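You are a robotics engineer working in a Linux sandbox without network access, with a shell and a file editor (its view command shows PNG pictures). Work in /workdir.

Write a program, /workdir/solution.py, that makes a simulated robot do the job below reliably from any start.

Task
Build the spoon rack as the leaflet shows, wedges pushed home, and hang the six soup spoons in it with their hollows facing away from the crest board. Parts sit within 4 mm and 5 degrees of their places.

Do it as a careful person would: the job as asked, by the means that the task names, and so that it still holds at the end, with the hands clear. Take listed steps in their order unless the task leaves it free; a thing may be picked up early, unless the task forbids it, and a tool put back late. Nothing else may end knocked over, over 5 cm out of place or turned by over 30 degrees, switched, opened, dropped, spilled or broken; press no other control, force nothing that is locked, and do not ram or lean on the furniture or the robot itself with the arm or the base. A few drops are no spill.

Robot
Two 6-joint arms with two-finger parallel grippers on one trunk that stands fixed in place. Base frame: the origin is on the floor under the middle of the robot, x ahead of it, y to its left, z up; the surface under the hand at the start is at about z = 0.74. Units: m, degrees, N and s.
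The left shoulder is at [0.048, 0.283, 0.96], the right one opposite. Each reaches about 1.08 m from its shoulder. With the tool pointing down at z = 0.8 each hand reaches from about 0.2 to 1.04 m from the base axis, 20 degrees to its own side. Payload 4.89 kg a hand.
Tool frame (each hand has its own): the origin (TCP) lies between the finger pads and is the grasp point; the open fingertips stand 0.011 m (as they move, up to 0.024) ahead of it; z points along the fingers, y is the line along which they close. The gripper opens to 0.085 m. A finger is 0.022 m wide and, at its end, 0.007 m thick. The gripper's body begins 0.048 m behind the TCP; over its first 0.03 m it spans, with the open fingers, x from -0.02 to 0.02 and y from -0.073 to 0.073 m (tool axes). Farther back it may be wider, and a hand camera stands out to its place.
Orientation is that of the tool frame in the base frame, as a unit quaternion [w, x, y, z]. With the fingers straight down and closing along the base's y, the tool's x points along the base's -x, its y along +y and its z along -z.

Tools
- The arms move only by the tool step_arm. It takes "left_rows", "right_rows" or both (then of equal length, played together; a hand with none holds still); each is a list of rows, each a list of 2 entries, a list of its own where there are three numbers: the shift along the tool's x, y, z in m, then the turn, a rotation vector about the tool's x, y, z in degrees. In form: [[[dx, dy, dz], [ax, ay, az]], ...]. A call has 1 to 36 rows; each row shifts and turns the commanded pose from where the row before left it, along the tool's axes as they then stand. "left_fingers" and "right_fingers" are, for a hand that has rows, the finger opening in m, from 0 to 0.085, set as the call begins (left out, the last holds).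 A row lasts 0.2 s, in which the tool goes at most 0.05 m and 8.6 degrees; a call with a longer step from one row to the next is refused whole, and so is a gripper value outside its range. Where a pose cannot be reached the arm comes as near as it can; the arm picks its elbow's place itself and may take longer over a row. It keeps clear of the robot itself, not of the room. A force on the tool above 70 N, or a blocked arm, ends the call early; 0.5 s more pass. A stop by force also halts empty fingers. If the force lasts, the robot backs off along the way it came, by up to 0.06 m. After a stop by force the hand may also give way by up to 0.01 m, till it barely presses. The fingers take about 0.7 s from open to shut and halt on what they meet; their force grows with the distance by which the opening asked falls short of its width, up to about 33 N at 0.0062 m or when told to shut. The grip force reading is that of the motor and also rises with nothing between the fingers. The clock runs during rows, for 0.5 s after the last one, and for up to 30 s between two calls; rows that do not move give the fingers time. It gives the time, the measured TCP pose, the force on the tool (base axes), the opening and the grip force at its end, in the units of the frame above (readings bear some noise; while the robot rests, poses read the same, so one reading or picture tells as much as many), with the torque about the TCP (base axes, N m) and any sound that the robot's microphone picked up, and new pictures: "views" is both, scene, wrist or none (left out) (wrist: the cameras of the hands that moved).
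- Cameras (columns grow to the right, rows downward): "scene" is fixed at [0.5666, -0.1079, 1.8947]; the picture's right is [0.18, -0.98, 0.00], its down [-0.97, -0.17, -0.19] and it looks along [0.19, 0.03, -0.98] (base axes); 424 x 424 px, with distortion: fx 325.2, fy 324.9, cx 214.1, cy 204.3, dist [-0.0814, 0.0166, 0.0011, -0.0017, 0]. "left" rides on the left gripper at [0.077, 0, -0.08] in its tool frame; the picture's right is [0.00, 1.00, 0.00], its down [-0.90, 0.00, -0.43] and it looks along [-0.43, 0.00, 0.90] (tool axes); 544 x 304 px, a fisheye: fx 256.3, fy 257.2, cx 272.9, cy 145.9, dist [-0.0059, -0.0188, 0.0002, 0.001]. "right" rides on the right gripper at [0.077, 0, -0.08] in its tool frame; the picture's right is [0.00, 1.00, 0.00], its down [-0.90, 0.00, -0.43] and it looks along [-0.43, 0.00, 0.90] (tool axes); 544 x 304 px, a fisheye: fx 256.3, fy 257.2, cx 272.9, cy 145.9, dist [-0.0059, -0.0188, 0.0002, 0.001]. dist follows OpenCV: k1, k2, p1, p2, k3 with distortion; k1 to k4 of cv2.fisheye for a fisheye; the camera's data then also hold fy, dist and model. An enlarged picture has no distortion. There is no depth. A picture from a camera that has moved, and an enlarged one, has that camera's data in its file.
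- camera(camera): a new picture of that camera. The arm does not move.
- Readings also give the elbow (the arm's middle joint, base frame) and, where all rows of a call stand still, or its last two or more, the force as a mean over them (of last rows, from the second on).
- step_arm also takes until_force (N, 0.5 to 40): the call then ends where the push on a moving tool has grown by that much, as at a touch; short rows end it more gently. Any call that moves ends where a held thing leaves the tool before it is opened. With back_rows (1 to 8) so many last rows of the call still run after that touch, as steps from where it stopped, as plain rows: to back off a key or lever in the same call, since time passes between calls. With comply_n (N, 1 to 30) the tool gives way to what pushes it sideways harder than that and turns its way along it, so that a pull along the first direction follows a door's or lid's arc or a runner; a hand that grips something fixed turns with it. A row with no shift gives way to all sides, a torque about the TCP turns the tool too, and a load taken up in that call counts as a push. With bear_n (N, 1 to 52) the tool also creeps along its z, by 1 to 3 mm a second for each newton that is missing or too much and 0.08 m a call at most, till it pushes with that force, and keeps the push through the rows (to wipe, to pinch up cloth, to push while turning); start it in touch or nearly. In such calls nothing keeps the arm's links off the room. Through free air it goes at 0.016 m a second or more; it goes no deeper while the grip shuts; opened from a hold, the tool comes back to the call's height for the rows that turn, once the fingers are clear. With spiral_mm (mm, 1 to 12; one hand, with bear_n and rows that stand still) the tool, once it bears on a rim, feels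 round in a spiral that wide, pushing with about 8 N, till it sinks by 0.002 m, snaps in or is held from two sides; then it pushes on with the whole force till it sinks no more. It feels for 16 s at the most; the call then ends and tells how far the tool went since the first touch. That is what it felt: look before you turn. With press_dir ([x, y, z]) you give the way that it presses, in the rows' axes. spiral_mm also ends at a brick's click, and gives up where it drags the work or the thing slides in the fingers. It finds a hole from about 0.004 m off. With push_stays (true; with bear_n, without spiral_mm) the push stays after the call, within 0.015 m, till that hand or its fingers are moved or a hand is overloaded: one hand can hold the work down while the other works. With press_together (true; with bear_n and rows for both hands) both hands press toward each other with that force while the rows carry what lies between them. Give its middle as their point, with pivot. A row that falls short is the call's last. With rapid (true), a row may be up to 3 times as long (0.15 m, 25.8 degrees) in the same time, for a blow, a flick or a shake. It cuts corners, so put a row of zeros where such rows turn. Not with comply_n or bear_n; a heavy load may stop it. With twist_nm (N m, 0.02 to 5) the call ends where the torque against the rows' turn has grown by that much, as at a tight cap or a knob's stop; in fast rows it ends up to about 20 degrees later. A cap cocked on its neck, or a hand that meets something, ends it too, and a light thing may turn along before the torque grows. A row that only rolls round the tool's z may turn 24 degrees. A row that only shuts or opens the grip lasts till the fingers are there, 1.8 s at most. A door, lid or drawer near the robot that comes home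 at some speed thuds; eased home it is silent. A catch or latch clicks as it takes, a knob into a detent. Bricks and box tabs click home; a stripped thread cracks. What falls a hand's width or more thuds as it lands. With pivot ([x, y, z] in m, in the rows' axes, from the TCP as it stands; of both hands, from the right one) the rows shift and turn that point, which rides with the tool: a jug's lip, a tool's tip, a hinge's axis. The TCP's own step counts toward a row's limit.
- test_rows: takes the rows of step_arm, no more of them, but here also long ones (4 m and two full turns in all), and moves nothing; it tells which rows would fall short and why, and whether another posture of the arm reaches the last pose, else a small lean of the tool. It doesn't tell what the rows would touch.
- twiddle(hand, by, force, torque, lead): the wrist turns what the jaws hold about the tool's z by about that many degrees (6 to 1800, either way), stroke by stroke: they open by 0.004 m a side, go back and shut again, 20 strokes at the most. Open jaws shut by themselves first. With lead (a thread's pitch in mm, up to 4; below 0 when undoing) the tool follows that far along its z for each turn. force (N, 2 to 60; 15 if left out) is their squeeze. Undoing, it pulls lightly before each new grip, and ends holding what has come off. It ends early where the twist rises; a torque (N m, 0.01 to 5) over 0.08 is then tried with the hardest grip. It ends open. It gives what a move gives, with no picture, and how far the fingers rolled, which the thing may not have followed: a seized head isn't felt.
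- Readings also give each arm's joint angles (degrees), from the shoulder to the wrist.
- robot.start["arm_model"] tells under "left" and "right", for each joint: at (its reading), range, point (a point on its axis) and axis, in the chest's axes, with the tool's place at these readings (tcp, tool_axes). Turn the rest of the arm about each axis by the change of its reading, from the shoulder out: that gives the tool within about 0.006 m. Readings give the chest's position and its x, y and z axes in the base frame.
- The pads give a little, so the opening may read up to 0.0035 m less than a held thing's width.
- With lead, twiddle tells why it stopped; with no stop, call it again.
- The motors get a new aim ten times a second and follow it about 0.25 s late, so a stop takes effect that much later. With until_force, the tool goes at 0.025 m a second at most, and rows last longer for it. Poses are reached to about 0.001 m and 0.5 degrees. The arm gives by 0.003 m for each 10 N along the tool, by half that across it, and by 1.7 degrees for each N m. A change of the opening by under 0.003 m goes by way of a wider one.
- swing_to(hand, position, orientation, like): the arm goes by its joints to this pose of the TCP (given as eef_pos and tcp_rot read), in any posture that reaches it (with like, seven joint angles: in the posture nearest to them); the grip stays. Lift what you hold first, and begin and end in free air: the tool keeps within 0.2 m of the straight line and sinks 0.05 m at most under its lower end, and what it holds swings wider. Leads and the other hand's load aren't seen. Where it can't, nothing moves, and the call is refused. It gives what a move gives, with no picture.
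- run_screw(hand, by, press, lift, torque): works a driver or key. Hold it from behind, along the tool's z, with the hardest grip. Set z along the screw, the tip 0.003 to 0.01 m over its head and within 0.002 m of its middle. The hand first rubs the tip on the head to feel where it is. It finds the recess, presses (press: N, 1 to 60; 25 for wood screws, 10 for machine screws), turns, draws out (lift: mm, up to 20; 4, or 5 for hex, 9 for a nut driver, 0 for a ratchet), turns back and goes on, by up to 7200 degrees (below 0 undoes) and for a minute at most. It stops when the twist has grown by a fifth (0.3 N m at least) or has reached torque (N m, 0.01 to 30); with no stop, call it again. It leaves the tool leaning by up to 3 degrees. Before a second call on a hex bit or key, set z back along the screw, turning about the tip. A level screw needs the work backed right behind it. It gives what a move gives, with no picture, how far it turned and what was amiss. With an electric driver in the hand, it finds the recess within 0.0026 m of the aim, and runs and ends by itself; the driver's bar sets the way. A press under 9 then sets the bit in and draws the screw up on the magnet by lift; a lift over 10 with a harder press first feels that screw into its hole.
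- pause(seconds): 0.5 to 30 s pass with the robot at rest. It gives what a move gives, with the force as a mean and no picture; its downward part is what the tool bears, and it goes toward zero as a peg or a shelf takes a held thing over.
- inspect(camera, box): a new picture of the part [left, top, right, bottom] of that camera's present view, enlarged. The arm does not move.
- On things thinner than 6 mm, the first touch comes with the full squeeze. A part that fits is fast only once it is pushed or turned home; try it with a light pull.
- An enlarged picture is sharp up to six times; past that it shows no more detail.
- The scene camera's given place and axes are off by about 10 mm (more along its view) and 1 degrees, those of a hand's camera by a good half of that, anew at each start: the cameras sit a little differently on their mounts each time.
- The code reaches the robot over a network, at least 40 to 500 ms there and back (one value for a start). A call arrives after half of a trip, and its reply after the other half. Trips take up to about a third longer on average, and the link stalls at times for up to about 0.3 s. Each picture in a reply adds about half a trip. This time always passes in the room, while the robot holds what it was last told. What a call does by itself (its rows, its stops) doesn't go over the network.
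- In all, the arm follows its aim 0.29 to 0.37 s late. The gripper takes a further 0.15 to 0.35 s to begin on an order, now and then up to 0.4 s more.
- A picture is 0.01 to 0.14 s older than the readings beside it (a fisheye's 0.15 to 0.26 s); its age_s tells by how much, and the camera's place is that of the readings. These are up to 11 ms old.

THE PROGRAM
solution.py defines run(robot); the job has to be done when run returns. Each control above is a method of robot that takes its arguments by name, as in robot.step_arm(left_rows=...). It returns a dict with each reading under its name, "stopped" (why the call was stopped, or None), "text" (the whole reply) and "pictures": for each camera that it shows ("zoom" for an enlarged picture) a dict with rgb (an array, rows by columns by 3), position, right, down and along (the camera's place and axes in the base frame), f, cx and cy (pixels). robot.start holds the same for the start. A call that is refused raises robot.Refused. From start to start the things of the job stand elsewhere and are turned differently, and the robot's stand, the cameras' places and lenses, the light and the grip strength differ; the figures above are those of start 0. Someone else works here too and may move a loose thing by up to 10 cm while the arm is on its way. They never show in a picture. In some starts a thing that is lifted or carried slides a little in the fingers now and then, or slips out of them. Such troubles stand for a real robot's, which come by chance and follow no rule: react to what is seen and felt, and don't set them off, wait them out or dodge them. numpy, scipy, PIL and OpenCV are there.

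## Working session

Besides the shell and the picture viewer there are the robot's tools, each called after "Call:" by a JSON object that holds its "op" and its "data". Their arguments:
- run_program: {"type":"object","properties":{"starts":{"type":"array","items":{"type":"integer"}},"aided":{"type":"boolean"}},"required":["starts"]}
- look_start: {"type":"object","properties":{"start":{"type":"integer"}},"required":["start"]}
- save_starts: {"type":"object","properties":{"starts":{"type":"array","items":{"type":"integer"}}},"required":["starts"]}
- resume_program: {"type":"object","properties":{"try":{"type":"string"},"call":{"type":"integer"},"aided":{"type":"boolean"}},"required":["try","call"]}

Start 0 reads:
time_s: 0.0
left_eef_pos: [0.5516, 0.2406, 1.0698]
left_tcp_rot: [0.0, 0.0, 1.0, 0.0]
left_force: [-0.1, 0.6, 1.5]
left_ft_torque: [-0.03, 0.02, -0.02]
left_grip_width: 0.0852
left_grip_force: 0.1
left_joint angles: [5.2, 2.7, 0.0, 98.0, 100.7, 90.0, 5.2]
left_elbow: [0.0793, 0.4111, 1.3858]
right_eef_pos: [0.6133, -0.2699, 1.0454]
right_tcp_rot: [0.0, 0.0, 1.0, 0.0]
right_force: [0.2, -0.2, 0.2]
right_ft_torque: [-0.03, -0.04, 0.0]
right_grip_width: 0.0854
right_grip_force: 0.1
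right_joint angles: [1.7, 10.3, 0.0, 93.0, 103.4, 90.0, 1.7]
right_elbow: [0.1332, -0.4113, 1.3791]
chest position: [-0.0001, -0.0001, 0.96]
chest axes: [[1.0, -0.0004, 0.0], [0.0004, 1.0, 0.0], [0.0, 0.0, 1.0]]
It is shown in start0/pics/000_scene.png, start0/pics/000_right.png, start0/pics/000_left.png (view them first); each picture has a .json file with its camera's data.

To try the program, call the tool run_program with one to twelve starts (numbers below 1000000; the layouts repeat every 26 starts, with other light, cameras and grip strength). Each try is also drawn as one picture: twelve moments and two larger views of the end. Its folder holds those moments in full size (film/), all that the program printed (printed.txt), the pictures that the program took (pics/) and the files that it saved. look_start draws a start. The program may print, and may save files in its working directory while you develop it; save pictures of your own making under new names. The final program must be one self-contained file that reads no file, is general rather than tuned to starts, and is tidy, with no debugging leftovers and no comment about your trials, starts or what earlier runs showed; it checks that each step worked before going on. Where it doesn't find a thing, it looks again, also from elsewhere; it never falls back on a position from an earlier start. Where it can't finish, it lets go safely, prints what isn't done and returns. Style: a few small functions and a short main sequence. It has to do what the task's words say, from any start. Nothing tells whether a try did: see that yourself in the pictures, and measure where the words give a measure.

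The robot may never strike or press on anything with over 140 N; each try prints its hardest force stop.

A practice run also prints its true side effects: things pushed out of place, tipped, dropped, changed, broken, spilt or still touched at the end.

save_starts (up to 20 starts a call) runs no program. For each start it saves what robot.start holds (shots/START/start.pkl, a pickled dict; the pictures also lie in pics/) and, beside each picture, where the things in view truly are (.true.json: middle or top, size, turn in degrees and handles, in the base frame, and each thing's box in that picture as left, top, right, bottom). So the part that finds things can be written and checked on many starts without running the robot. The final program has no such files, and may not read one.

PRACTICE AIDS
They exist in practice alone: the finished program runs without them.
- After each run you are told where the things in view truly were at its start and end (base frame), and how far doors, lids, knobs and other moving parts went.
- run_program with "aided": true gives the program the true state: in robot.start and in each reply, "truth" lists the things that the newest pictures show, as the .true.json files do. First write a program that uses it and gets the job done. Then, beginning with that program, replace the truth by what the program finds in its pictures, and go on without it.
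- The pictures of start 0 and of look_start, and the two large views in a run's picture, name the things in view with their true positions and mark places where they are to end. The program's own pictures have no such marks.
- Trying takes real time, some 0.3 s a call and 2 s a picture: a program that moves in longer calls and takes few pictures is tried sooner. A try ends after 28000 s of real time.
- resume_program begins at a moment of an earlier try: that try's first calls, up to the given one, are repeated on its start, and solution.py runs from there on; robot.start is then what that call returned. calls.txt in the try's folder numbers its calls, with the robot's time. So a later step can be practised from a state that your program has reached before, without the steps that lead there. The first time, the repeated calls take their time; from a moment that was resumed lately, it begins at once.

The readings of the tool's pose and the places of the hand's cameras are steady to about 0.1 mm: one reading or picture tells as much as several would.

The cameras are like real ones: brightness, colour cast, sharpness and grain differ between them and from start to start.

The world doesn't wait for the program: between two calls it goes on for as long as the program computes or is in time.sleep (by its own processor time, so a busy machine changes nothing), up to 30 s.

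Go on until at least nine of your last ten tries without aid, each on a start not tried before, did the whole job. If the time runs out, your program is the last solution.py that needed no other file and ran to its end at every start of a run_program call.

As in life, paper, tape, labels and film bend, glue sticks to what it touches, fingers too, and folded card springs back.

```bash
cd /workdir; ls -laR . | head -60; cat start0/pics/*.json; nproc; free -g
```

```text
.:
total 16
drwxr-xr-x  4 agent agent 4096 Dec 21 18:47 .
drwxr-xr-x 22 root  root  4096 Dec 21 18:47 ..
drwxr-xr-x  2 agent agent 4096 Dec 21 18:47 pics
drwxr-xr-x  3 agent agent 4096 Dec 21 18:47 start0

./pics:
total 8
drwxr-xr-x 2 agent agent 4096 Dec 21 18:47 .
drwxr-xr-x 4 agent agent 4096 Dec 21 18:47 ..

./start0:
total 12
drwxr-xr-x 3 agent agent 4096 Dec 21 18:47 .
drwxr-xr-x 4 agent agent 4096 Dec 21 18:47 ..
drwxr-xr-x 2 agent agent 4096 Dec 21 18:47 pics

./start0/pics:
total 732
drwxr-xr-x 2 agent agent   4096 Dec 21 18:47 .
drwxr-xr-x 3 agent agent   4096 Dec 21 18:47 ..
-rw-r--r-- 1 agent agent    273 Jan  1  1970 000_left.json
-rw-r--r-- 1 agent agent 230653 Jan  1  1970 000_left.png
-rw-r--r-- 1 agent agent    263 Jan  1  1970 000_right.json
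-rw-r--r-- 1 agent agent 230816 Jan  1  1970 000_right.png
-rw-r--r-- 1 agent agent    278 Jan  1  1970 000_scene.json
-rw-r--r-- 1 agent agent 258415 Jan  1  1970 000_scene.png
{"position": [0.4754, 0.2405, 1.1493], "right": [-0.0014, 1.0, -0.0007], "down": [0.9028, 0.0015, 0.4302], "along": [0.4302, -0.0001, -0.9028], "f": 256.3, "cx": 272.9, "cy": 145.9, "fy": 257.2, "dist": [-0.0059, -0.0188, 0.0002, 0.001], "model": "fisheye", "age_s": 0.178}{"position": [0.5367, -0.2693, 1.124], "right": [-0.001, 1.0, -0.0005], "down": [0.9028, 0.0012, 0.43], "along": [0.43, 0.0, -0.9028], "f": 256.3, "cx": 272.9, "cy": 145.9, "fy": 257.2, "dist": [-0.0059, -0.0188, 0.0002, 0.001], "model": "fisheye", "age_s": 0.22}{"position": [0.5666, -0.1079, 1.8947], "right": [0.1758, -0.9844, 0.0], "down": [-0.9664, -0.1726, -0.1906], "along": [0.1876, 0.0335, -0.9817], "f": 325.2, "cx": 214.1, "cy": 204.3, "fy": 324.9, "dist": [-0.0814, 0.0166, 0.0011, -0.0017, 0], "model": "radial", "age_s": 0.108}2
               total        used        free      shared  buff/cache   available
Mem:               3           0           3           0           0           3
Swap:              0           0           0
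```

View /workdir/start0/pics/000_scene.png

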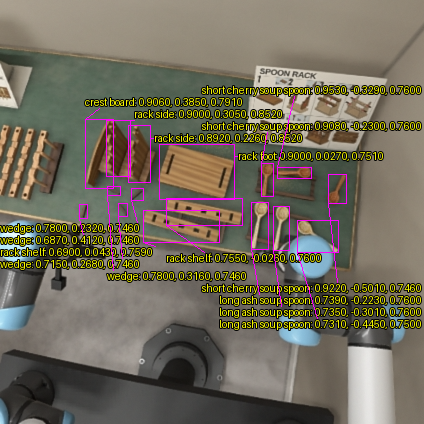

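View /workdir/start0/pics/000_right.png

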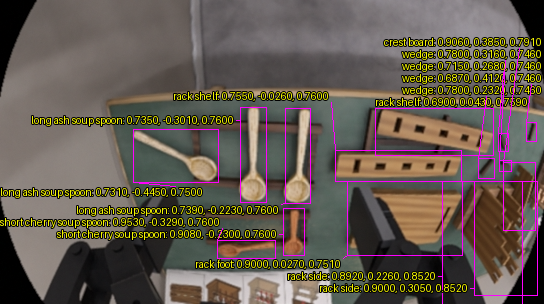

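View /workdir/start0/pics/000_left.png

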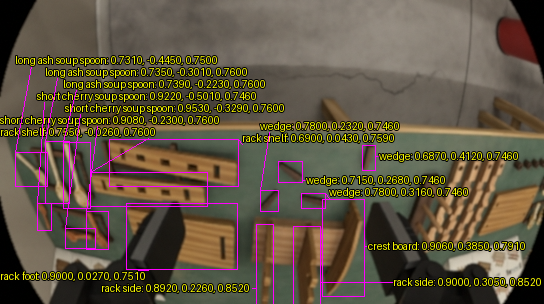

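Call:
{"op": "save_starts", "data": {"starts": [0,1,2,3,4,5,6,7,8,9,10,11,12]}}

```text
shots/0: start.pkl, pics/000_scene.true.json, pics/000_right.true.json, pics/000_left.true.json
shots/1: start.pkl, pics/000_scene.true.json, pics/000_right.true.json, pics/000_left.true.json
shots/2: start.pkl, pics/000_scene.true.json, pics/000_right.true.json, pics/000_left.true.json
shots/3: start.pkl, pics/000_scene.true.json, pics/000_right.true.json, pics/000_left.true.json
shots/4: start.pkl, pics/000_scene.true.json, pics/000_right.true.json, pics/000_left.true.json
shots/5: start.pkl, pics/000_scene.true.json, pics/000_right.true.json, pics/000_left.true.json
shots/6: start.pkl, pics/000_scene.true.json, pics/000_right.true.json, pics/000_left.true.json
shots/7: start.pkl, pics/000_scene.true.json, pics/000_right.true.json, pics/000_left.true.json
shots/8: start.pkl, pics/000_scene.true.json, pics/000_right.true.json, pics/000_left.true.json
shots/9: start.pkl, pics/000_scene.true.json, pics/000_right.true.json, pics/000_left.true.json
shots/10: start.pkl, pics/000_scene.true.json, pics/000_right.true.json, pics/000_left.true.json
shots/11: start.pkl, pics/000_scene.true.json, pics/000_right.true.json, pics/000_left.true.json
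shots/12: start.pkl, pics/000_scene.true.json, pics/000_right.true.json, pics/000_left.true.json
```

Call:
{"op": "look_start", "data": {"start": 1}}

```text
time_s: 0.0
left_eef_pos: [0.3504, 0.8921, 1.0602]
left_tcp_rot: [0.0, 0.0, 1.0, 0.0]
left_force: [-0.1, -0.3, 0.5]
left_ft_torque: [-0.01, -0.01, -0.01]
left_grip_width: 0.0853
left_grip_force: 0.1
left_joint angles: [-72.4, 7.3, 0.0, 94.4, 101.7, 90.0, -72.4]
left_elbow: [0.0812, 0.4703, 1.3806]
right_eef_pos: [0.5562, 0.0685, 1.0283]
right_tcp_rot: [0.0, 0.001, 1.0, 0.0]
right_force: [0.1, 0.1, 0.1]
right_ft_torque: [-0.02, -0.02, -0.02]
right_grip_width: 0.0854
right_grip_force: 0.1
right_joint angles: [33.5, 27.6, 0.0, 72.1, 99.7, 90.0, 33.5]
right_elbow: [0.2194, -0.3046, 1.335]
chest position: [0.0002, 0.0001, 0.9601]
chest axes: [[1.0, 0.0, 0.0], [0.0, 1.0, 0.0], [0.0, 0.0, 1.0]]
pictures: runs/002_start1/pics/000_scene.png, runs/002_start1/pics/000_right.png, runs/002_start1/pics/000_left.png
```

```bash
cd /workdir; ls -R shots/0 runs; cat shots/0/pics/000_scene.true.json; python3 -c "
import pickle
d=pickle.load(open('shots/0/start.pkl','rb'))
for k,v in d.items():
    if k!='pictures': print(k,v)
for k,v in d['pictures'].items():
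    print(k,{a:(b if a!='rgb' else b.shape) for a,b in v.items()})
"; python3 -c "
import sys,cv2,scipy,numpy; print(sys.version,cv2.__version__,scipy.__version__,numpy.__version__)"; pip list 2>/dev/null
```

```text
runs:
002_start1

runs/002_start1:
pics

runs/002_start1/pics:
000_left.json
000_left.png
000_right.json
000_right.png
000_scene.json
000_scene.png

shots/0:
pics
start.pkl

shots/0/pics:
000_left.json
000_left.png
000_left.true.json
000_right.json
000_right.png
000_right.true.json
000_scene.json
000_scene.png
000_scene.true.json
{"time_s": 0.0, "things": [{"name": "rack foot", "centre": [0.9, 0.027, 0.751], "size": [0.25, 0.148, 0.022], "yaw": 84.0, "tilt": 0, "foot_top_z": [0.74, 0.762], "box": [159, 144, 234, 199]}, {"name": "rack side", "centre": [0.892, 0.226, 0.852], "size": [0.01, 0.136, 0.21], "yaw": -95.0, "tilt": 0, "foot_top_z": [0.747, 0.957], "box": [128, 125, 150, 182]}, {"name": "rack side", "centre": [0.9, 0.305, 0.852], "size": [0.01, 0.136, 0.21], "yaw": -95.0, "tilt": 0, "foot_top_z": [0.747, 0.957], "box": [106, 120, 130, 176]}, {"name": "rack shelf", "centre": [0.69, 0.043, 0.759], "size": [0.27, 0.044, 0.012], "yaw": -96.0, "tilt": 6, "foot_top_z": [0.74, 0.779], "box": [143, 210, 219, 242]}, {"name": "wedge", "centre": [0.78, 0.232, 0.746], "size": [0.048, 0.014, 0.012], "yaw": -34.0, "tilt": 0, "foot_top_z": [0.74, 0.752], "box": [131, 188, 143, 200]}, {"name": "wedge", "centre": [0.687, 0.412, 0.746], "size": [0.048, 0.014, 0.012], "yaw": 174.0, "tilt": 0, "foot_top_z": [0.74, 0.752], "box": [79, 204, 87, 218]}, {"name": "rack shelf", "centre": [0.755, -0.026, 0.76], "size": [0.27, 0.044, 0.012], "yaw": -92.0, "tilt": 0, "foot_top_z": [0.754, 0.766], "box": [166, 198, 242, 225]}, {"name": "wedge", "centre": [0.715, 0.268, 0.746], "size":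 [0.048, 0.014, 0.012], "yaw": 50.0, "tilt": 0, "foot_top_z": [0.74, 0.752], "box": [118, 203, 127, 216]}, {"name": "wedge", "centre": [0.78, 0.316, 0.746], "size": [0.048, 0.014, 0.012], "yaw": 70.0, "tilt": 0, "foot_top_z": [0.74, 0.752], "box": [107, 186, 120, 195]}, {"name": "crest board", "centre": [0.906, 0.385, 0.791], "size": [0.25, 0.008, 0.088], "yaw": -5.0, "tilt": 0, "foot_top_z": [0.747, 0.835], "box": [85, 119, 113, 188]}, {"name": "short cherry soup spoon", "centre": [0.908, -0.23, 0.76], "size": [0.124, 0.041, 0.012], "yaw": 0.0, "tilt": 0, "foot_top_z": [0.754, 0.766], "box": [261, 163, 273, 196]}, {"name": "short cherry soup spoon", "centre": [0.953, -0.329, 0.76], "size": [0.124, 0.041, 0.012], "yaw": -80.0, "tilt": 0, "foot_top_z": [0.754, 0.766], "box": [277, 167, 311, 178]}, {"name": "short cherry soup spoon", "centre": [0.922, -0.501, 0.746], "size": [0.124, 0.041, 0.012], "yaw": 159.0, "tilt": 0, "foot_top_z": [0.74, 0.752], "box": [328, 174, 346, 203]}, {"name": "long ash soup spoon", "centre": [0.739, -0.223, 0.76], "size": [0.171, 0.046, 0.012], "yaw": -3.0, "tilt": 0, "foot_top_z": [0.754, 0.766], "box": [251, 202, 268, 249]}, {"name": "long ash soup spoon", "centre": [0.735, -0.301, 0.76], "size": [0.171, 0.046, 0.012], "yaw": -3.0, "tilt": 0, "foot_top_z": [0.754, 0.766], "box": [273, 206, 289, 250]}, {"name": "long ash soup spoon", "centre": [0.731, -0.445, 0.75], "size": [0.171, 0.046, 0.012], "yaw": 64.0, "tilt": 3, "foot_top_z": [0.74, 0.76], "box": [297, 220, 338, 252]}]}stopped None
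text time_s: 0.0
left_eef_pos: [0.5516, 0.2406, 1.0698]
left_tcp_rot: [0.0, 0.0, 1.0, 0.0]
left_force: [-0.1, 0.6, 1.5]
left_ft_torque: [-0.03, 0.02, -0.02]
left_grip_width: 0.0852
left_grip_force: 0.1
left_joint angles: [5.2, 2.7, 0.0, 98.0, 100.7, 90.0, 5.2]
left_elbow: [0.0793, 0.4111, 1.3858]
right_eef_pos: [0.6133, -0.2699, 1.0454]
right_tcp_rot: [0.0, 0.0, 1.0, 0.0]
right_force: [0.2, -0.2, 0.2]
right_ft_torque: [-0.03, -0.04, 0.0]
right_grip_width: 0.0854
right_grip_force: 0.1
right_joint angles: [1.7, 10.3, 0.0, 93.0, 103.4, 90.0, 1.7]
right_elbow: [0.1332, -0.4113, 1.3791]
chest position: [-0.0001, -0.0001, 0.96]
chest axes: [[1.0, -0.0004, 0.0], [0.0004, 1.0, 0.0], [0.0, 0.0, 1.0]]
time_s 0.0
left_eef_pos [0.5516, 0.2406, 1.0698]
left_tcp_rot [0.0, 0.0, 1.0, 0.0]
left_force [-0.1, 0.6, 1.5]
left_ft_torque [-0.03, 0.02, -0.02]
left_grip_width 0.0852
left_grip_force 0.1
left_joint angles [5.2, 2.7, 0.0, 98.0, 100.7, 90.0, 5.2]
left_elbow [0.0793, 0.4111, 1.3858]
right_eef_pos [0.6133, -0.2699, 1.0454]
right_tcp_rot [0.0, 0.0, 1.0, 0.0]
right_force [0.2, -0.2, 0.2]
right_ft_torque [-0.03, -0.04, 0.0]
right_grip_width 0.0854
right_grip_force 0.1
right_joint angles [1.7, 10.3, 0.0, 93.0, 103.4, 90.0, 1.7]
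right_elbow [0.1332, -0.4113, 1.3791]
chest position [-0.0001, -0.0001, 0.96]
chest axes [[1.0, -0.0004, 0.0], [0.0004, 1.0, 0.0], [0.0, 0.0, 1.0]]
arm_model {'left': {'at': [5.18, 2.75, 0.0, 97.97, 100.73, 89.98, 5.16], 'range': [[-170.0, 170.0], [-95.0, 112.0], [0.0, 0.0], [2.0, 164.0], [-66.0, 273.0], [-170.0, 170.0], [-175.0, 175.0]], 'point': [[0.06, 0.42, 0.0], [0.0476, 0.2826, 0.0], [0.0476, 0.2826, 0.0], [0.0797, 0.4112, 0.4245], [0.4633, 0.3764, 0.3516], [0.4518, 0.25, 0.3516], [0.5514, 0.2409, 0.2517]], 'axis': [[0.0, 0.0, -1.0], [0.0902, 0.9959, 0.0], [0.0, 0.0, 0.0], [0.0902, 0.9959, 0.0], [-0.0902, -0.9959, 0.0], [0.9959, -0.0902, 0.0003], [-0.0003, 0.0003, 1.0]], 'slides': [False, False, False, False, False, False, False], 'tcp': [0.5515, 0.2408, 0.1096], 'tool_axes': [[-1.0, 0.0002, -0.0003], [0.0002, 1.0, -0.0003], [0.0003, -0.0003, -1.0]]}, 'right': {'at': [1.7, 10.34, 0.0, 93.05, 103.4, 90.0, 1.72], 'range': [[-170.0, 170.0], [-95.0, 112.0], [0.0, 0.0], [2.0, 164.0], [-66.0, 273.0], [-170.0, 170.0], [-175.0, 175.0]], 'point': [[0.06, -0.42, 0.0], [0.0559, -0.2821, 0.0], [0.0559, -0.2821, 0.0], [0.1361, -0.4107, 0.4181], [0.5173, -0.3994, 0.3273], [0.5135, -0.2725, 0.3273], [0.6134, -0.2695, 0.2273]], 'axis': [[0.0, 0.0, 1.0], [-0.0297, 0.9996, 0.0], [0.0, 0.0, 0.0], [-0.0297, 0.9996, 0.0], [0.0297, -0.9996, 0.0], [-0.9996, -0.0297, 0.0], [0.0, -0.0001, -1.0]], 'slides': [False, False, False, False, False, False, False], 'tcp': [0.6135, -0.2695, 0.0852], 'tool_axes': [[-1.0, 0.0004, 0.0], [0.0004, 1.0, -0.0001], [0.0, -0.0001, -1.0]]}}
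scene {'position': array([ 0.5666, -0.1079,  1.8947]), 'right': array([ 0.1758, -0.9844,  0.    ]), 'down': array([-0.9664, -0.1726, -0.1906]), 'along': array([ 0.1876,  0.0335, -0.9817]), 'f': 325.2, 'cx': 214.1, 'cy': 204.3, 'fy': 324.9, 'dist': array([-0.0814,  0.0166,  0.0011, -0.0017,  0.    ]), 'model': 'radial', 'age_s': 0.108, 'rgb': (424, 424, 3)}
right {'position': array([ 0.5367, -0.2693,  1.124 ]), 'right': array([-1.e-03,  1.e+00, -5.e-04]), 'down': array([0.9028, 0.0012, 0.43  ]), 'along': array([ 0.43  ,  0.    , -0.9028]), 'f': 256.3, 'cx': 272.9, 'cy': 145.9, 'fy': 257.2, 'dist': array([-0.0059, -0.0188,  0.0002,  0.001 ]), 'model': 'fisheye', 'age_s': 0.22, 'rgb': (304, 544, 3)}
left {'position': array([0.4754, 0.2405, 1.1493]), 'right': array([-1.4e-03,  1.0e+00, -7.0e-04]), 'down': array([0.9028, 0.0015, 0.4302]), 'along': array([ 4.302e-01, -1.000e-04, -9.028e-01]), 'f': 256.3, 'cx': 272.9, 'cy': 145.9, 'fy': 257.2, 'dist': array([-0.0059, -0.0188,  0.0002,  0.001 ]), 'model': 'fisheye', 'age_s': 0.178, 'rgb': (304, 544, 3)}
3.13.15 (main, Aug  5 2026, 12:25:43) [GCC 15.3.0] 4.12.0 1.16.1 2.3.5
```

View /workdir/runs/002_start1/pics/000_scene.png

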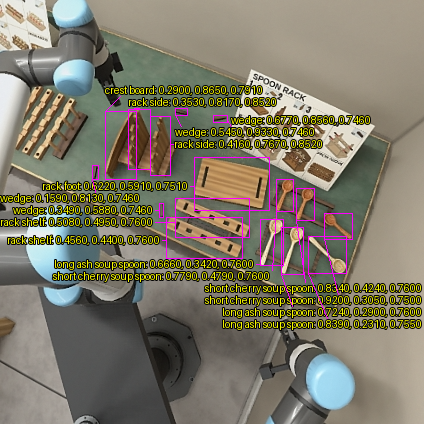

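Call:
{"op": "save_starts", "data": {"starts": [13,14,15,16,17,18,19,20,21,22,23,24,25]}}

```text
shots/13: start.pkl, pics/000_scene.true.json, pics/000_right.true.json, pics/000_left.true.json
shots/14: start.pkl, pics/000_scene.true.json, pics/000_right.true.json, pics/000_left.true.json
shots/15: start.pkl, pics/000_scene.true.json, pics/000_right.true.json, pics/000_left.true.json
shots/16: start.pkl, pics/000_scene.true.json, pics/000_right.true.json, pics/000_left.true.json
shots/17: start.pkl, pics/000_scene.true.json, pics/000_right.true.json, pics/000_left.true.json
shots/18: start.pkl, pics/000_scene.true.json, pics/000_right.true.json, pics/000_left.true.json
shots/19: start.pkl, pics/000_scene.true.json, pics/000_right.true.json, pics/000_left.true.json
shots/20: start.pkl, pics/000_scene.true.json, pics/000_right.true.json, pics/000_left.true.json
shots/21: start.pkl, pics/000_scene.true.json, pics/000_right.true.json, pics/000_left.true.json
shots/22: start.pkl, pics/000_scene.true.json, pics/000_right.true.json, pics/000_left.true.json
shots/23: start.pkl, pics/000_scene.true.json, pics/000_right.true.json, pics/000_left.true.json
shots/24: start.pkl, pics/000_scene.true.json, pics/000_right.true.json, pics/000_left.true.json
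shots/25: start.pkl, pics/000_scene.true.json, pics/000_right.true.json, pics/000_left.true.json
```

```bash
cd /workdir; mkdir -p tmp; cat > tmp/mont.py <<'E'
import pickle,numpy as np,cv2
from PIL import Image
for b,rng in enumerate([range(0,9),range(9,18),range(18,26)]):
    W=np.zeros((3*530,3*530,3),np.uint8)
    for i,s in enumerate(rng):
        d=pickle.load(open(f'shots/{s}/start.pkl','rb'))
        im=cv2.resize(d['pictures']['scene']['rgb'],(530,530),interpolation=cv2.INTER_CUBIC)
        cv2.putText(im,str(s),(5,25),0,1,(255,0,0),2)
        W[i//3*530:i//3*530+530,i%3*530:i%3*530+530]=im
    Image.fromarray(W).save(f'tmp/m{b}.png')
E
python3 tmp/mont.py
python3 - <<'E'
import json,pickle
for s in range(26):
    d=pickle.load(open(f'/workdir/shots/{s}/start.pkl','rb'))
    T={}
    for c in ['scene','left','right']:
        for t in json.load(open(f'/workdir/shots/{s}/pics/000_{c}.true.json'))['things']:
            T[(t['name'],tuple(t['centre']))]=t
    print('---',s,len(T),d['left_eef_pos'],d['right_eef_pos'],d['pictures']['scene']['position'],d['pictures']['scene']['f'])
    if s<8:
      for k in sorted(T): t=T[k]; print('  ',t['name'],t['centre'],t['size'],t['yaw'],t['tilt'],t['foot_top_z'])
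E
```

```text
--- 0 16 [0.5516, 0.2406, 1.0698] [0.6133, -0.2699, 1.0454] [ 0.5666 -0.1079  1.8947] 325.2
   crest board [0.906, 0.385, 0.791] [0.25, 0.008, 0.088] -5.0 0 [0.747, 0.835]
   long ash soup spoon [0.731, -0.445, 0.75] [0.171, 0.046, 0.012] 64.0 3 [0.74, 0.76]
   long ash soup spoon [0.735, -0.301, 0.76] [0.171, 0.046, 0.012] -3.0 0 [0.754, 0.766]
   long ash soup spoon [0.739, -0.223, 0.76] [0.171, 0.046, 0.012] -3.0 0 [0.754, 0.766]
   rack foot [0.9, 0.027, 0.751] [0.25, 0.148, 0.022] 84.0 0 [0.74, 0.762]
   rack shelf [0.69, 0.043, 0.759] [0.27, 0.044, 0.012] -96.0 6 [0.74, 0.779]
   rack shelf [0.755, -0.026, 0.76] [0.27, 0.044, 0.012] -92.0 0 [0.754, 0.766]
   rack side [0.892, 0.226, 0.852] [0.01, 0.136, 0.21] -95.0 0 [0.747, 0.957]
   rack side [0.9, 0.305, 0.852] [0.01, 0.136, 0.21] -95.0 0 [0.747, 0.957]
   short cherry soup spoon [0.908, -0.23, 0.76] [0.124, 0.041, 0.012] 0.0 0 [0.754, 0.766]
   short cherry soup spoon [0.922, -0.501, 0.746] [0.124, 0.041, 0.012] 159.0 0 [0.74, 0.752]
   short cherry soup spoon [0.953, -0.329, 0.76] [0.124, 0.041, 0.012] -80.0 0 [0.754, 0.766]
   wedge [0.687, 0.412, 0.746] [0.048, 0.014, 0.012] 174.0 0 [0.74, 0.752]
   wedge [0.715, 0.268, 0.746] [0.048, 0.014, 0.012] 50.0 0 [0.74, 0.752]
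   wedge [0.78, 0.232, 0.746] [0.048, 0.014, 0.012] -34.0 0 [0.74, 0.752]
   wedge [0.78, 0.316, 0.746] [0.048, 0.014, 0.012] 70.0 0 [0.74, 0.752]
--- 1 16 [0.3504, 0.8921, 1.0602] [0.5562, 0.0685, 1.0283] [0.4383 0.2982 1.8567] 315.9
   crest board [0.29, 0.865, 0.791] [0.25, 0.008, 0.088] 51.0 0 [0.747, 0.835]
   long ash soup spoon [0.666, 0.342, 0.76] [0.171, 0.046, 0.012] 48.0 0 [0.754, 0.766]
   long ash soup spoon [0.724, 0.29, 0.76] [0.171, 0.046, 0.012] 48.0 0 [0.754, 0.766]
   long ash soup spoon [0.839, 0.231, 0.755] [0.171, 0.046, 0.012] -65.0 8 [0.737, 0.773]
   rack foot [0.622, 0.591, 0.751] [0.25, 0.148, 0.022] -33.0 0 [0.74, 0.762]
   rack shelf [0.456, 0.44, 0.76] [0.27, 0.044, 0.012] -44.0 0 [0.754, 0.766]
   rack shelf [0.508, 0.495, 0.76] [0.27, 0.044, 0.012] -44.0 0 [0.754, 0.766]
   rack side [0.353, 0.817, 0.852] [0.01, 0.136, 0.21] -39.0 0 [0.747, 0.957]
   rack side [0.416, 0.767, 0.852] [0.01, 0.136, 0.21] -39.0 0 [0.747, 0.957]
   short cherry soup spoon [0.779, 0.479, 0.76] [0.124, 0.041, 0.012] 45.0 0 [0.754, 0.766]
   short cherry soup spoon [0.834, 0.424, 0.76] [0.124, 0.041, 0.012] 45.0 0 [0.754, 0.766]
   short cherry soup spoon [0.92, 0.305, 0.75] [0.124, 0.041, 0.012] 119.0 6 [0.738, 0.761]
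   wedge [0.159, 0.813, 0.746] [0.048, 0.014, 0.012] 68.0 0 [0.74, 0.752]
   wedge [0.349, 0.588, 0.746] [0.048, 0.014, 0.012] -111.0 0 [0.74, 0.752]
   wedge [0.545, 0.933, 0.746] [0.048, 0.014, 0.012] 140.0 0 [0.74, 0.752]
   wedge [0.677, 0.856, 0.746] [0.048, 0.014, 0.012] 167.0 0 [0.74, 0.752]
--- 2 16 [0.5554, 0.0763, 1.0707] [0.5071, -0.3155, 1.0202] [ 0.442  -0.2079  2.212 ] 469.3
   crest board [0.879, 0.264, 0.791] [0.25, 0.008, 0.088] 5.0 0 [0.747, 0.835]
   long ash soup spoon [0.725, -0.574, 0.751] [0.171, 0.046, 0.012] 90.0 3 [0.74, 0.761]
   long ash soup spoon [0.74, -0.436, 0.76] [0.171, 0.046, 0.012] 3.0 0 [0.754, 0.766]
   long ash soup spoon [0.887, -0.205, 0.746] [0.171, 0.046, 0.012] -139.0 0 [0.74, 0.752]
   rack foot [1.012, -0.03, 0.751] [0.25, 0.148, 0.022] -178.0 0 [0.74, 0.762]
   rack shelf [0.681, -0.157, 0.76] [0.27, 0.044, 0.012] -90.0 0 [0.754, 0.766]
   rack shelf [0.756, -0.157, 0.76] [0.27, 0.044, 0.012] -90.0 0 [0.754, 0.766]
   rack side [0.888, 0.184, 0.852] [0.01, 0.136, 0.21] -85.0 0 [0.747, 0.957]
   rack side [0.895, 0.104, 0.852] [0.01, 0.136, 0.21] -85.0 0 [0.747, 0.957]
   short cherry soup spoon [0.901, -0.51, 0.76] [0.124, 0.041, 0.012] -6.0 0 [0.754, 0.766]
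   short cherry soup spoon [0.919, -0.61, 0.746] [0.124, 0.041, 0.012] -17.0 0 [0.74, 0.752]
   short cherry soup spoon [0.933, -0.414, 0.76] [0.124, 0.041, 0.012] 180.0 3 [0.75, 0.769]
   wedge [0.722, 0.1, 0.746] [0.048, 0.014, 0.012] -18.0 0 [0.74, 0.752]
   wedge [0.735, 0.167, 0.746] [0.048, 0.014, 0.012] 77.0 0 [0.74, 0.752]
   wedge [0.852, 0.347, 0.746] [0.048, 0.014, 0.012] 117.0 0 [0.74, 0.752]
   wedge [0.884, -0.176, 0.746] [0.048, 0.014, 0.012] 32.0 0 [0.74, 0.752]
--- 3 16 [0.5368, 0.162, 1.0468] [0.5281, -0.2882, 1.0693] [ 0.5919 -0.3593  1.8204] 367.2
   crest board [0.851, 0.324, 0.791] [0.25, 0.008, 0.088] -15.0 0 [0.747, 0.835]
   long ash soup spoon [0.676, -0.232, 0.759] [0.171, 0.046, 0.012] 0.0 5 [0.745, 0.773]
   long ash soup spoon [0.708, -0.418, 0.76] [0.171, 0.046, 0.012] 0.0 0 [0.754, 0.766]
   long ash soup spoon [0.818, -0.506, 0.746] [0.171, 0.046, 0.012] -164.0 0 [0.74, 0.752]
   rack foot [0.844, -0.026, 0.751] [0.25, 0.148, 0.022] -89.0 0 [0.74, 0.762]
   rack shelf [0.627, -0.044, 0.76] [0.27, 0.044, 0.012] 97.0 0 [0.754, 0.766]
   rack shelf [0.714, -0.051, 0.76] [0.27, 0.044, 0.012] -94.0 0 [0.754, 0.766]
   rack side [0.813, 0.168, 0.852] [0.01, 0.136, 0.21] -105.0 0 [0.747, 0.957]
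   rack side [0.833, 0.246, 0.852] [0.01, 0.136, 0.21] -105.0 0 [0.747, 0.957]
   short cherry soup spoon [0.729, -0.325, 0.755] [0.124, 0.041, 0.012] -9.0 9 [0.74, 0.771]
   short cherry soup spoon [0.902, -0.198, 0.746] [0.124, 0.041, 0.012] 9.0 0 [0.74, 0.752]
   short cherry soup spoon [0.959, -0.311, 0.746] [0.124, 0.041, 0.012] -81.0 0 [0.74, 0.752]
   wedge [0.618, 0.263, 0.746] [0.048, 0.014, 0.012] -69.0 0 [0.74, 0.752]
   wedge [0.709, 0.423, 0.746] [0.048, 0.014, 0.012] 4.0 0 [0.74, 0.752]
   wedge [0.715, 0.156, 0.746] [0.048, 0.014, 0.012] -82.0 0 [0.74, 0.752]
   wedge [1.065, 0.081, 0.746] [0.048, 0.014, 0.012] 69.0 0 [0.74, 0.752]
--- 4 16 [0.5501, 0.1073, 0.9973] [0.584, -0.356, 1.0097] [ 0.5361 -0.1166  1.9272] 328.1
   crest board [0.81, 0.341, 0.791] [0.25, 0.008, 0.088] -5.0 0 [0.747, 0.835]
   long ash soup spoon [0.702, -0.253, 0.76] [0.171, 0.046, 0.012] -8.0 0 [0.754, 0.766]
   long ash soup spoon [0.713, -0.337, 0.76] [0.171, 0.046, 0.012] 0.0 0 [0.754, 0.766]
   long ash soup spoon [0.728, -0.473, 0.75] [0.171, 0.046, 0.012] 120.0 6 [0.738, 0.763]
   rack foot [0.837, -0.022, 0.751] [0.25, 0.148, 0.022] -92.0 0 [0.74, 0.762]
   rack shelf [0.625, -0.018, 0.76] [0.27, 0.044, 0.012] -89.0 0 [0.754, 0.766]
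   rack shelf [0.7, -0.016, 0.76] [0.27, 0.044, 0.012] -89.0 0 [0.754, 0.766]
   rack side [0.798, 0.181, 0.852] [0.01, 0.136, 0.21] -95.0 0 [0.747, 0.957]
   rack side [0.805, 0.261, 0.852] [0.01, 0.136, 0.21] -95.0 0 [0.747, 0.957]
   short cherry soup spoon [0.848, -0.471, 0.76] [0.124, 0.041, 0.012] -67.0 0 [0.754, 0.766]
   short cherry soup spoon [0.89, -0.296, 0.76] [0.124, 0.041, 0.012] 0.0 0 [0.754, 0.766]
   short cherry soup spoon [0.936, -0.5, 0.756] [0.124, 0.041, 0.012] -80.0 13 [0.736, 0.777]
   wedge [0.66, 0.403, 0.746] [0.048, 0.014, 0.012] -166.0 0 [0.74, 0.752]
   wedge [0.661, 0.25, 0.746] [0.048, 0.014, 0.012] 20.0 0 [0.74, 0.752]
   wedge [0.685, 0.162, 0.746] [0.048, 0.014, 0.012] -169.0 0 [0.74, 0.752]
   wedge [0.913, 0.452, 0.746] [0.048, 0.014, 0.012] 40.0 0 [0.74, 0.752]
--- 5 16 [0.6489, 0.1719, 1.0207] [0.6023, -0.3304, 1.0098] [0.5731 0.2398 1.869 ] 415.9
   crest board [0.906, 0.283, 0.791] [0.25, 0.008, 0.088] -1.0 0 [0.747, 0.835]
   long ash soup spoon [0.675, -0.479, 0.75] [0.171, 0.046, 0.012] 80.0 3 [0.74, 0.76]
   long ash soup spoon [0.694, -0.254, 0.76] [0.171, 0.046, 0.012] 4.0 0 [0.754, 0.766]
   long ash soup spoon [0.699, -0.332, 0.76] [0.171, 0.046, 0.012] 4.0 0 [0.754, 0.766]
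   rack foot [0.866, -0.054, 0.751] [0.25, 0.148, 0.022] 89.0 0 [0.74, 0.762]
   rack shelf [0.649, 0.002, 0.76] [0.27, 0.044, 0.012] 99.0 0 [0.754, 0.766]
   rack shelf [0.741, -0.042, 0.76] [0.27, 0.044, 0.012] -92.0 0 [0.754, 0.766]
   rack side [0.906, 0.123, 0.852] [0.01, 0.136, 0.21] -91.0 0 [0.747, 0.957]
   rack side [0.907, 0.203, 0.852] [0.01, 0.136, 0.21] -91.0 0 [0.747, 0.957]
   short cherry soup spoon [0.841, -0.482, 0.758] [0.124, 0.041, 0.012] 87.0 11 [0.739, 0.776]
   short cherry soup spoon [0.858, -0.282, 0.758] [0.124, 0.041, 0.012] -120.0 17 [0.738, 0.778]
   short cherry soup spoon [0.967, -0.407, 0.746] [0.124, 0.041, 0.012] 87.0 0 [0.74, 0.752]
   wedge [0.697, 0.313, 0.746] [0.048, 0.014, 0.012] -93.0 0 [0.74, 0.752]
   wedge [0.697, 0.395, 0.746] [0.048, 0.014, 0.012] 144.0 0 [0.74, 0.752]
   wedge [0.754, 0.168, 0.746] [0.048, 0.014, 0.012] 46.0 0 [0.74, 0.752]
   wedge [0.847, 0.463, 0.746] [0.048, 0.014, 0.012] -180.0 0 [0.74, 0.752]
--- 6 16 [0.7035, 0.2563, 0.9903] [0.5497, -0.2744, 1.0212] [ 0.5945 -0.1099  1.8956] 308.8
   crest board [0.927, 0.325, 0.791] [0.25, 0.008, 0.088] -15.0 0 [0.747, 0.835]
   long ash soup spoon [0.673, -0.417, 0.746] [0.171, 0.046, 0.012] 95.0 0 [0.74, 0.752]
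   long ash soup spoon [0.72, -0.251, 0.759] [0.171, 0.046, 0.012] -21.0 21 [0.735, 0.783]
   long ash soup spoon [0.808, -0.485, 0.756] [0.171, 0.046, 0.012] 70.0 9 [0.738, 0.773]
   rack foot [0.895, -0.024, 0.751] [0.25, 0.148, 0.022] -86.0 0 [0.74, 0.762]
   rack shelf [0.676, -0.044, 0.76] [0.27, 0.044, 0.012] -89.0 0 [0.754, 0.766]
   rack shelf [0.751, -0.042, 0.76] [0.27, 0.044, 0.012] -89.0 0 [0.754, 0.766]
   rack side [0.889, 0.17, 0.852] [0.01, 0.136, 0.21] -105.0 0 [0.747, 0.957]
   rack side [0.909, 0.247, 0.852] [0.01, 0.136, 0.21] -105.0 0 [0.747, 0.957]
   short cherry soup spoon [0.872, -0.318, 0.746] [0.124, 0.041, 0.012] -90.0 0 [0.74, 0.752]
   short cherry soup spoon [0.913, -0.198, 0.746] [0.124, 0.041, 0.012] 177.0 0 [0.74, 0.752]
   short cherry soup spoon [0.963, -0.456, 0.76] [0.124, 0.041, 0.012] -4.0 0 [0.754, 0.766]
   wedge [0.698, 0.28, 0.746] [0.048, 0.014, 0.012] -42.0 0 [0.74, 0.752]
   wedge [0.746, 0.357, 0.746] [0.048, 0.014, 0.012] 152.0 0 [0.74, 0.752]
   wedge [0.78, 0.446, 0.746] [0.048, 0.014, 0.012] -158.0 0 [0.74, 0.752]
   wedge [0.782, 0.181, 0.746] [0.048, 0.014, 0.012] 88.0 0 [0.74, 0.752]
--- 7 16 [0.543, 0.139, 1.0688] [0.5524, -0.3103, 0.9972] [ 0.4424 -0.0619  2.2296] 474.0
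   crest board [0.885, 0.34, 0.791] [0.25, 0.008, 0.088] 0.0 0 [0.747, 0.835]
   long ash soup spoon [0.742, -0.26, 0.76] [0.171, 0.046, 0.012] 0.0 0 [0.754, 0.766]
   long ash soup spoon [0.743, -0.416, 0.76] [0.171, 0.046, 0.012] 0.0 0 [0.754, 0.766]
   long ash soup spoon [0.743, -0.338, 0.76] [0.171, 0.046, 0.012] 0.0 0 [0.754, 0.766]
   rack foot [0.945, -0.023, 0.751] [0.25, 0.148, 0.022] -87.0 0 [0.74, 0.762]
   rack shelf [0.689, -0.052, 0.76] [0.27, 0.044, 0.012] -94.0 0 [0.754, 0.766]
   rack shelf [0.764, -0.058, 0.76] [0.27, 0.044, 0.012] -94.0 0 [0.754, 0.766]
   rack side [0.887, 0.18, 0.852] [0.01, 0.136, 0.21] -90.0 0 [0.747, 0.957]
   rack side [0.887, 0.26, 0.852] [0.01, 0.136, 0.21] -90.0 0 [0.747, 0.957]
   short cherry soup spoon [0.797, -0.52, 0.746] [0.124, 0.041, 0.012] 153.0 0 [0.74, 0.752]
   short cherry soup spoon [0.926, -0.242, 0.76] [0.124, 0.041, 0.012] 1.0 0 [0.754, 0.766]
   short cherry soup spoon [0.937, -0.346, 0.76] [0.124, 0.041, 0.012] 9.0 0 [0.754, 0.766]
   wedge [0.773, 0.228, 0.746] [0.048, 0.014, 0.012] -76.0 0 [0.74, 0.752]
   wedge [0.82, 0.05, 0.746] [0.048, 0.014, 0.012] -95.0 0 [0.74, 0.752]
   wedge [0.927, 0.412, 0.746] [0.048, 0.014, 0.012] -24.0 0 [0.74, 0.752]
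   wedge [1.066, 0.082, 0.746] [0.048, 0.014, 0.012] 54.0 0 [0.74, 0.752]
--- 8 16 [0.5436, 0.137, 0.9985] [0.5137, -0.3412, 1.0256] [ 0.5331 -0.3094  1.8724] 372.9
--- 9 16 [0.5369, 0.1615, 1.0257] [0.5733, -0.3645, 0.9928] [0.5548 0.1843 1.8839] 372.8
--- 10 16 [0.5475, 0.1205, 1.0877] [0.6727, -0.425, 1.0158] [ 0.5291 -0.0454  1.9302] 340.4
--- 11 16 [0.6202, 0.1121, 1.0399] [0.4909, -0.3503, 1.079] [ 0.4584 -0.3074  1.8336] 358.9
--- 12 16 [0.5179, 0.2141, 1.0159] [0.5429, -0.3169, 1.0289] [0.5838 0.1589 1.883 ] 366.8
--- 13 16 [0.56, -0.0277, 1.0603] [0.3947, -0.4816, 1.087] [ 0.3177 -0.4716  1.8744] 345.0
--- 14 16 [0.5772, 0.1404, 0.9965] [0.6499, -0.464, 1.0411] [ 0.4467 -0.0034  1.8682] 355.3
--- 15 16 [0.6698, 0.1548, 1.0046] [0.6451, -0.4211, 1.0718] [0.0674 0.4822 1.9807] 474.4
--- 16 16 [0.207, 0.9208, 1.0895] [0.474, 0.0115, 1.0108] [0.5816 0.1315 1.8541] 354.8
--- 17 16 [0.5457, 0.1272, 1.0866] [0.5323, -0.3109, 1.0223] [ 0.5324 -0.2915  1.9095] 378.1
--- 18 16 [0.6333, 0.1712, 1.086] [0.6023, -0.3695, 0.9867] [ 0.4414 -0.4891  2.163 ] 452.3
--- 19 16 [0.5355, 0.166, 1.0885] [0.5864, -0.3628, 0.9893] [ 0.5148 -0.3494  1.841 ] 370.4
--- 20 16 [0.5525, 0.0933, 1.0602] [0.5315, -0.3521, 1.0066] [ 0.4902 -0.2803  1.842 ] 379.9
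--- 21 16 [0.535, 0.1675, 1.06] [0.4912, -0.2695, 1.0765] [ 0.5016 -0.0925  1.8821] 339.7
--- 22 16 [0.6211, 0.1869, 0.9981] [0.6081, -0.3315, 1.0046] [ 0.4964 -0.1677  1.904 ] 375.3
--- 23 16 [0.6177, 0.1732, 1.0162] [0.6635, -0.4006, 1.0144] [0.5971 0.1598 1.9059] 421.3
--- 24 16 [0.5331, 0.1723, 1.048] [0.6014, -0.3879, 1.0186] [ 0.5612 -0.3245  1.8495] 369.5
--- 25 16 [0.6529, 0.1786, 1.0029] [0.7054, -0.3293, 1.0012] [0.006  0.5077 1.276 ] 414.2
```

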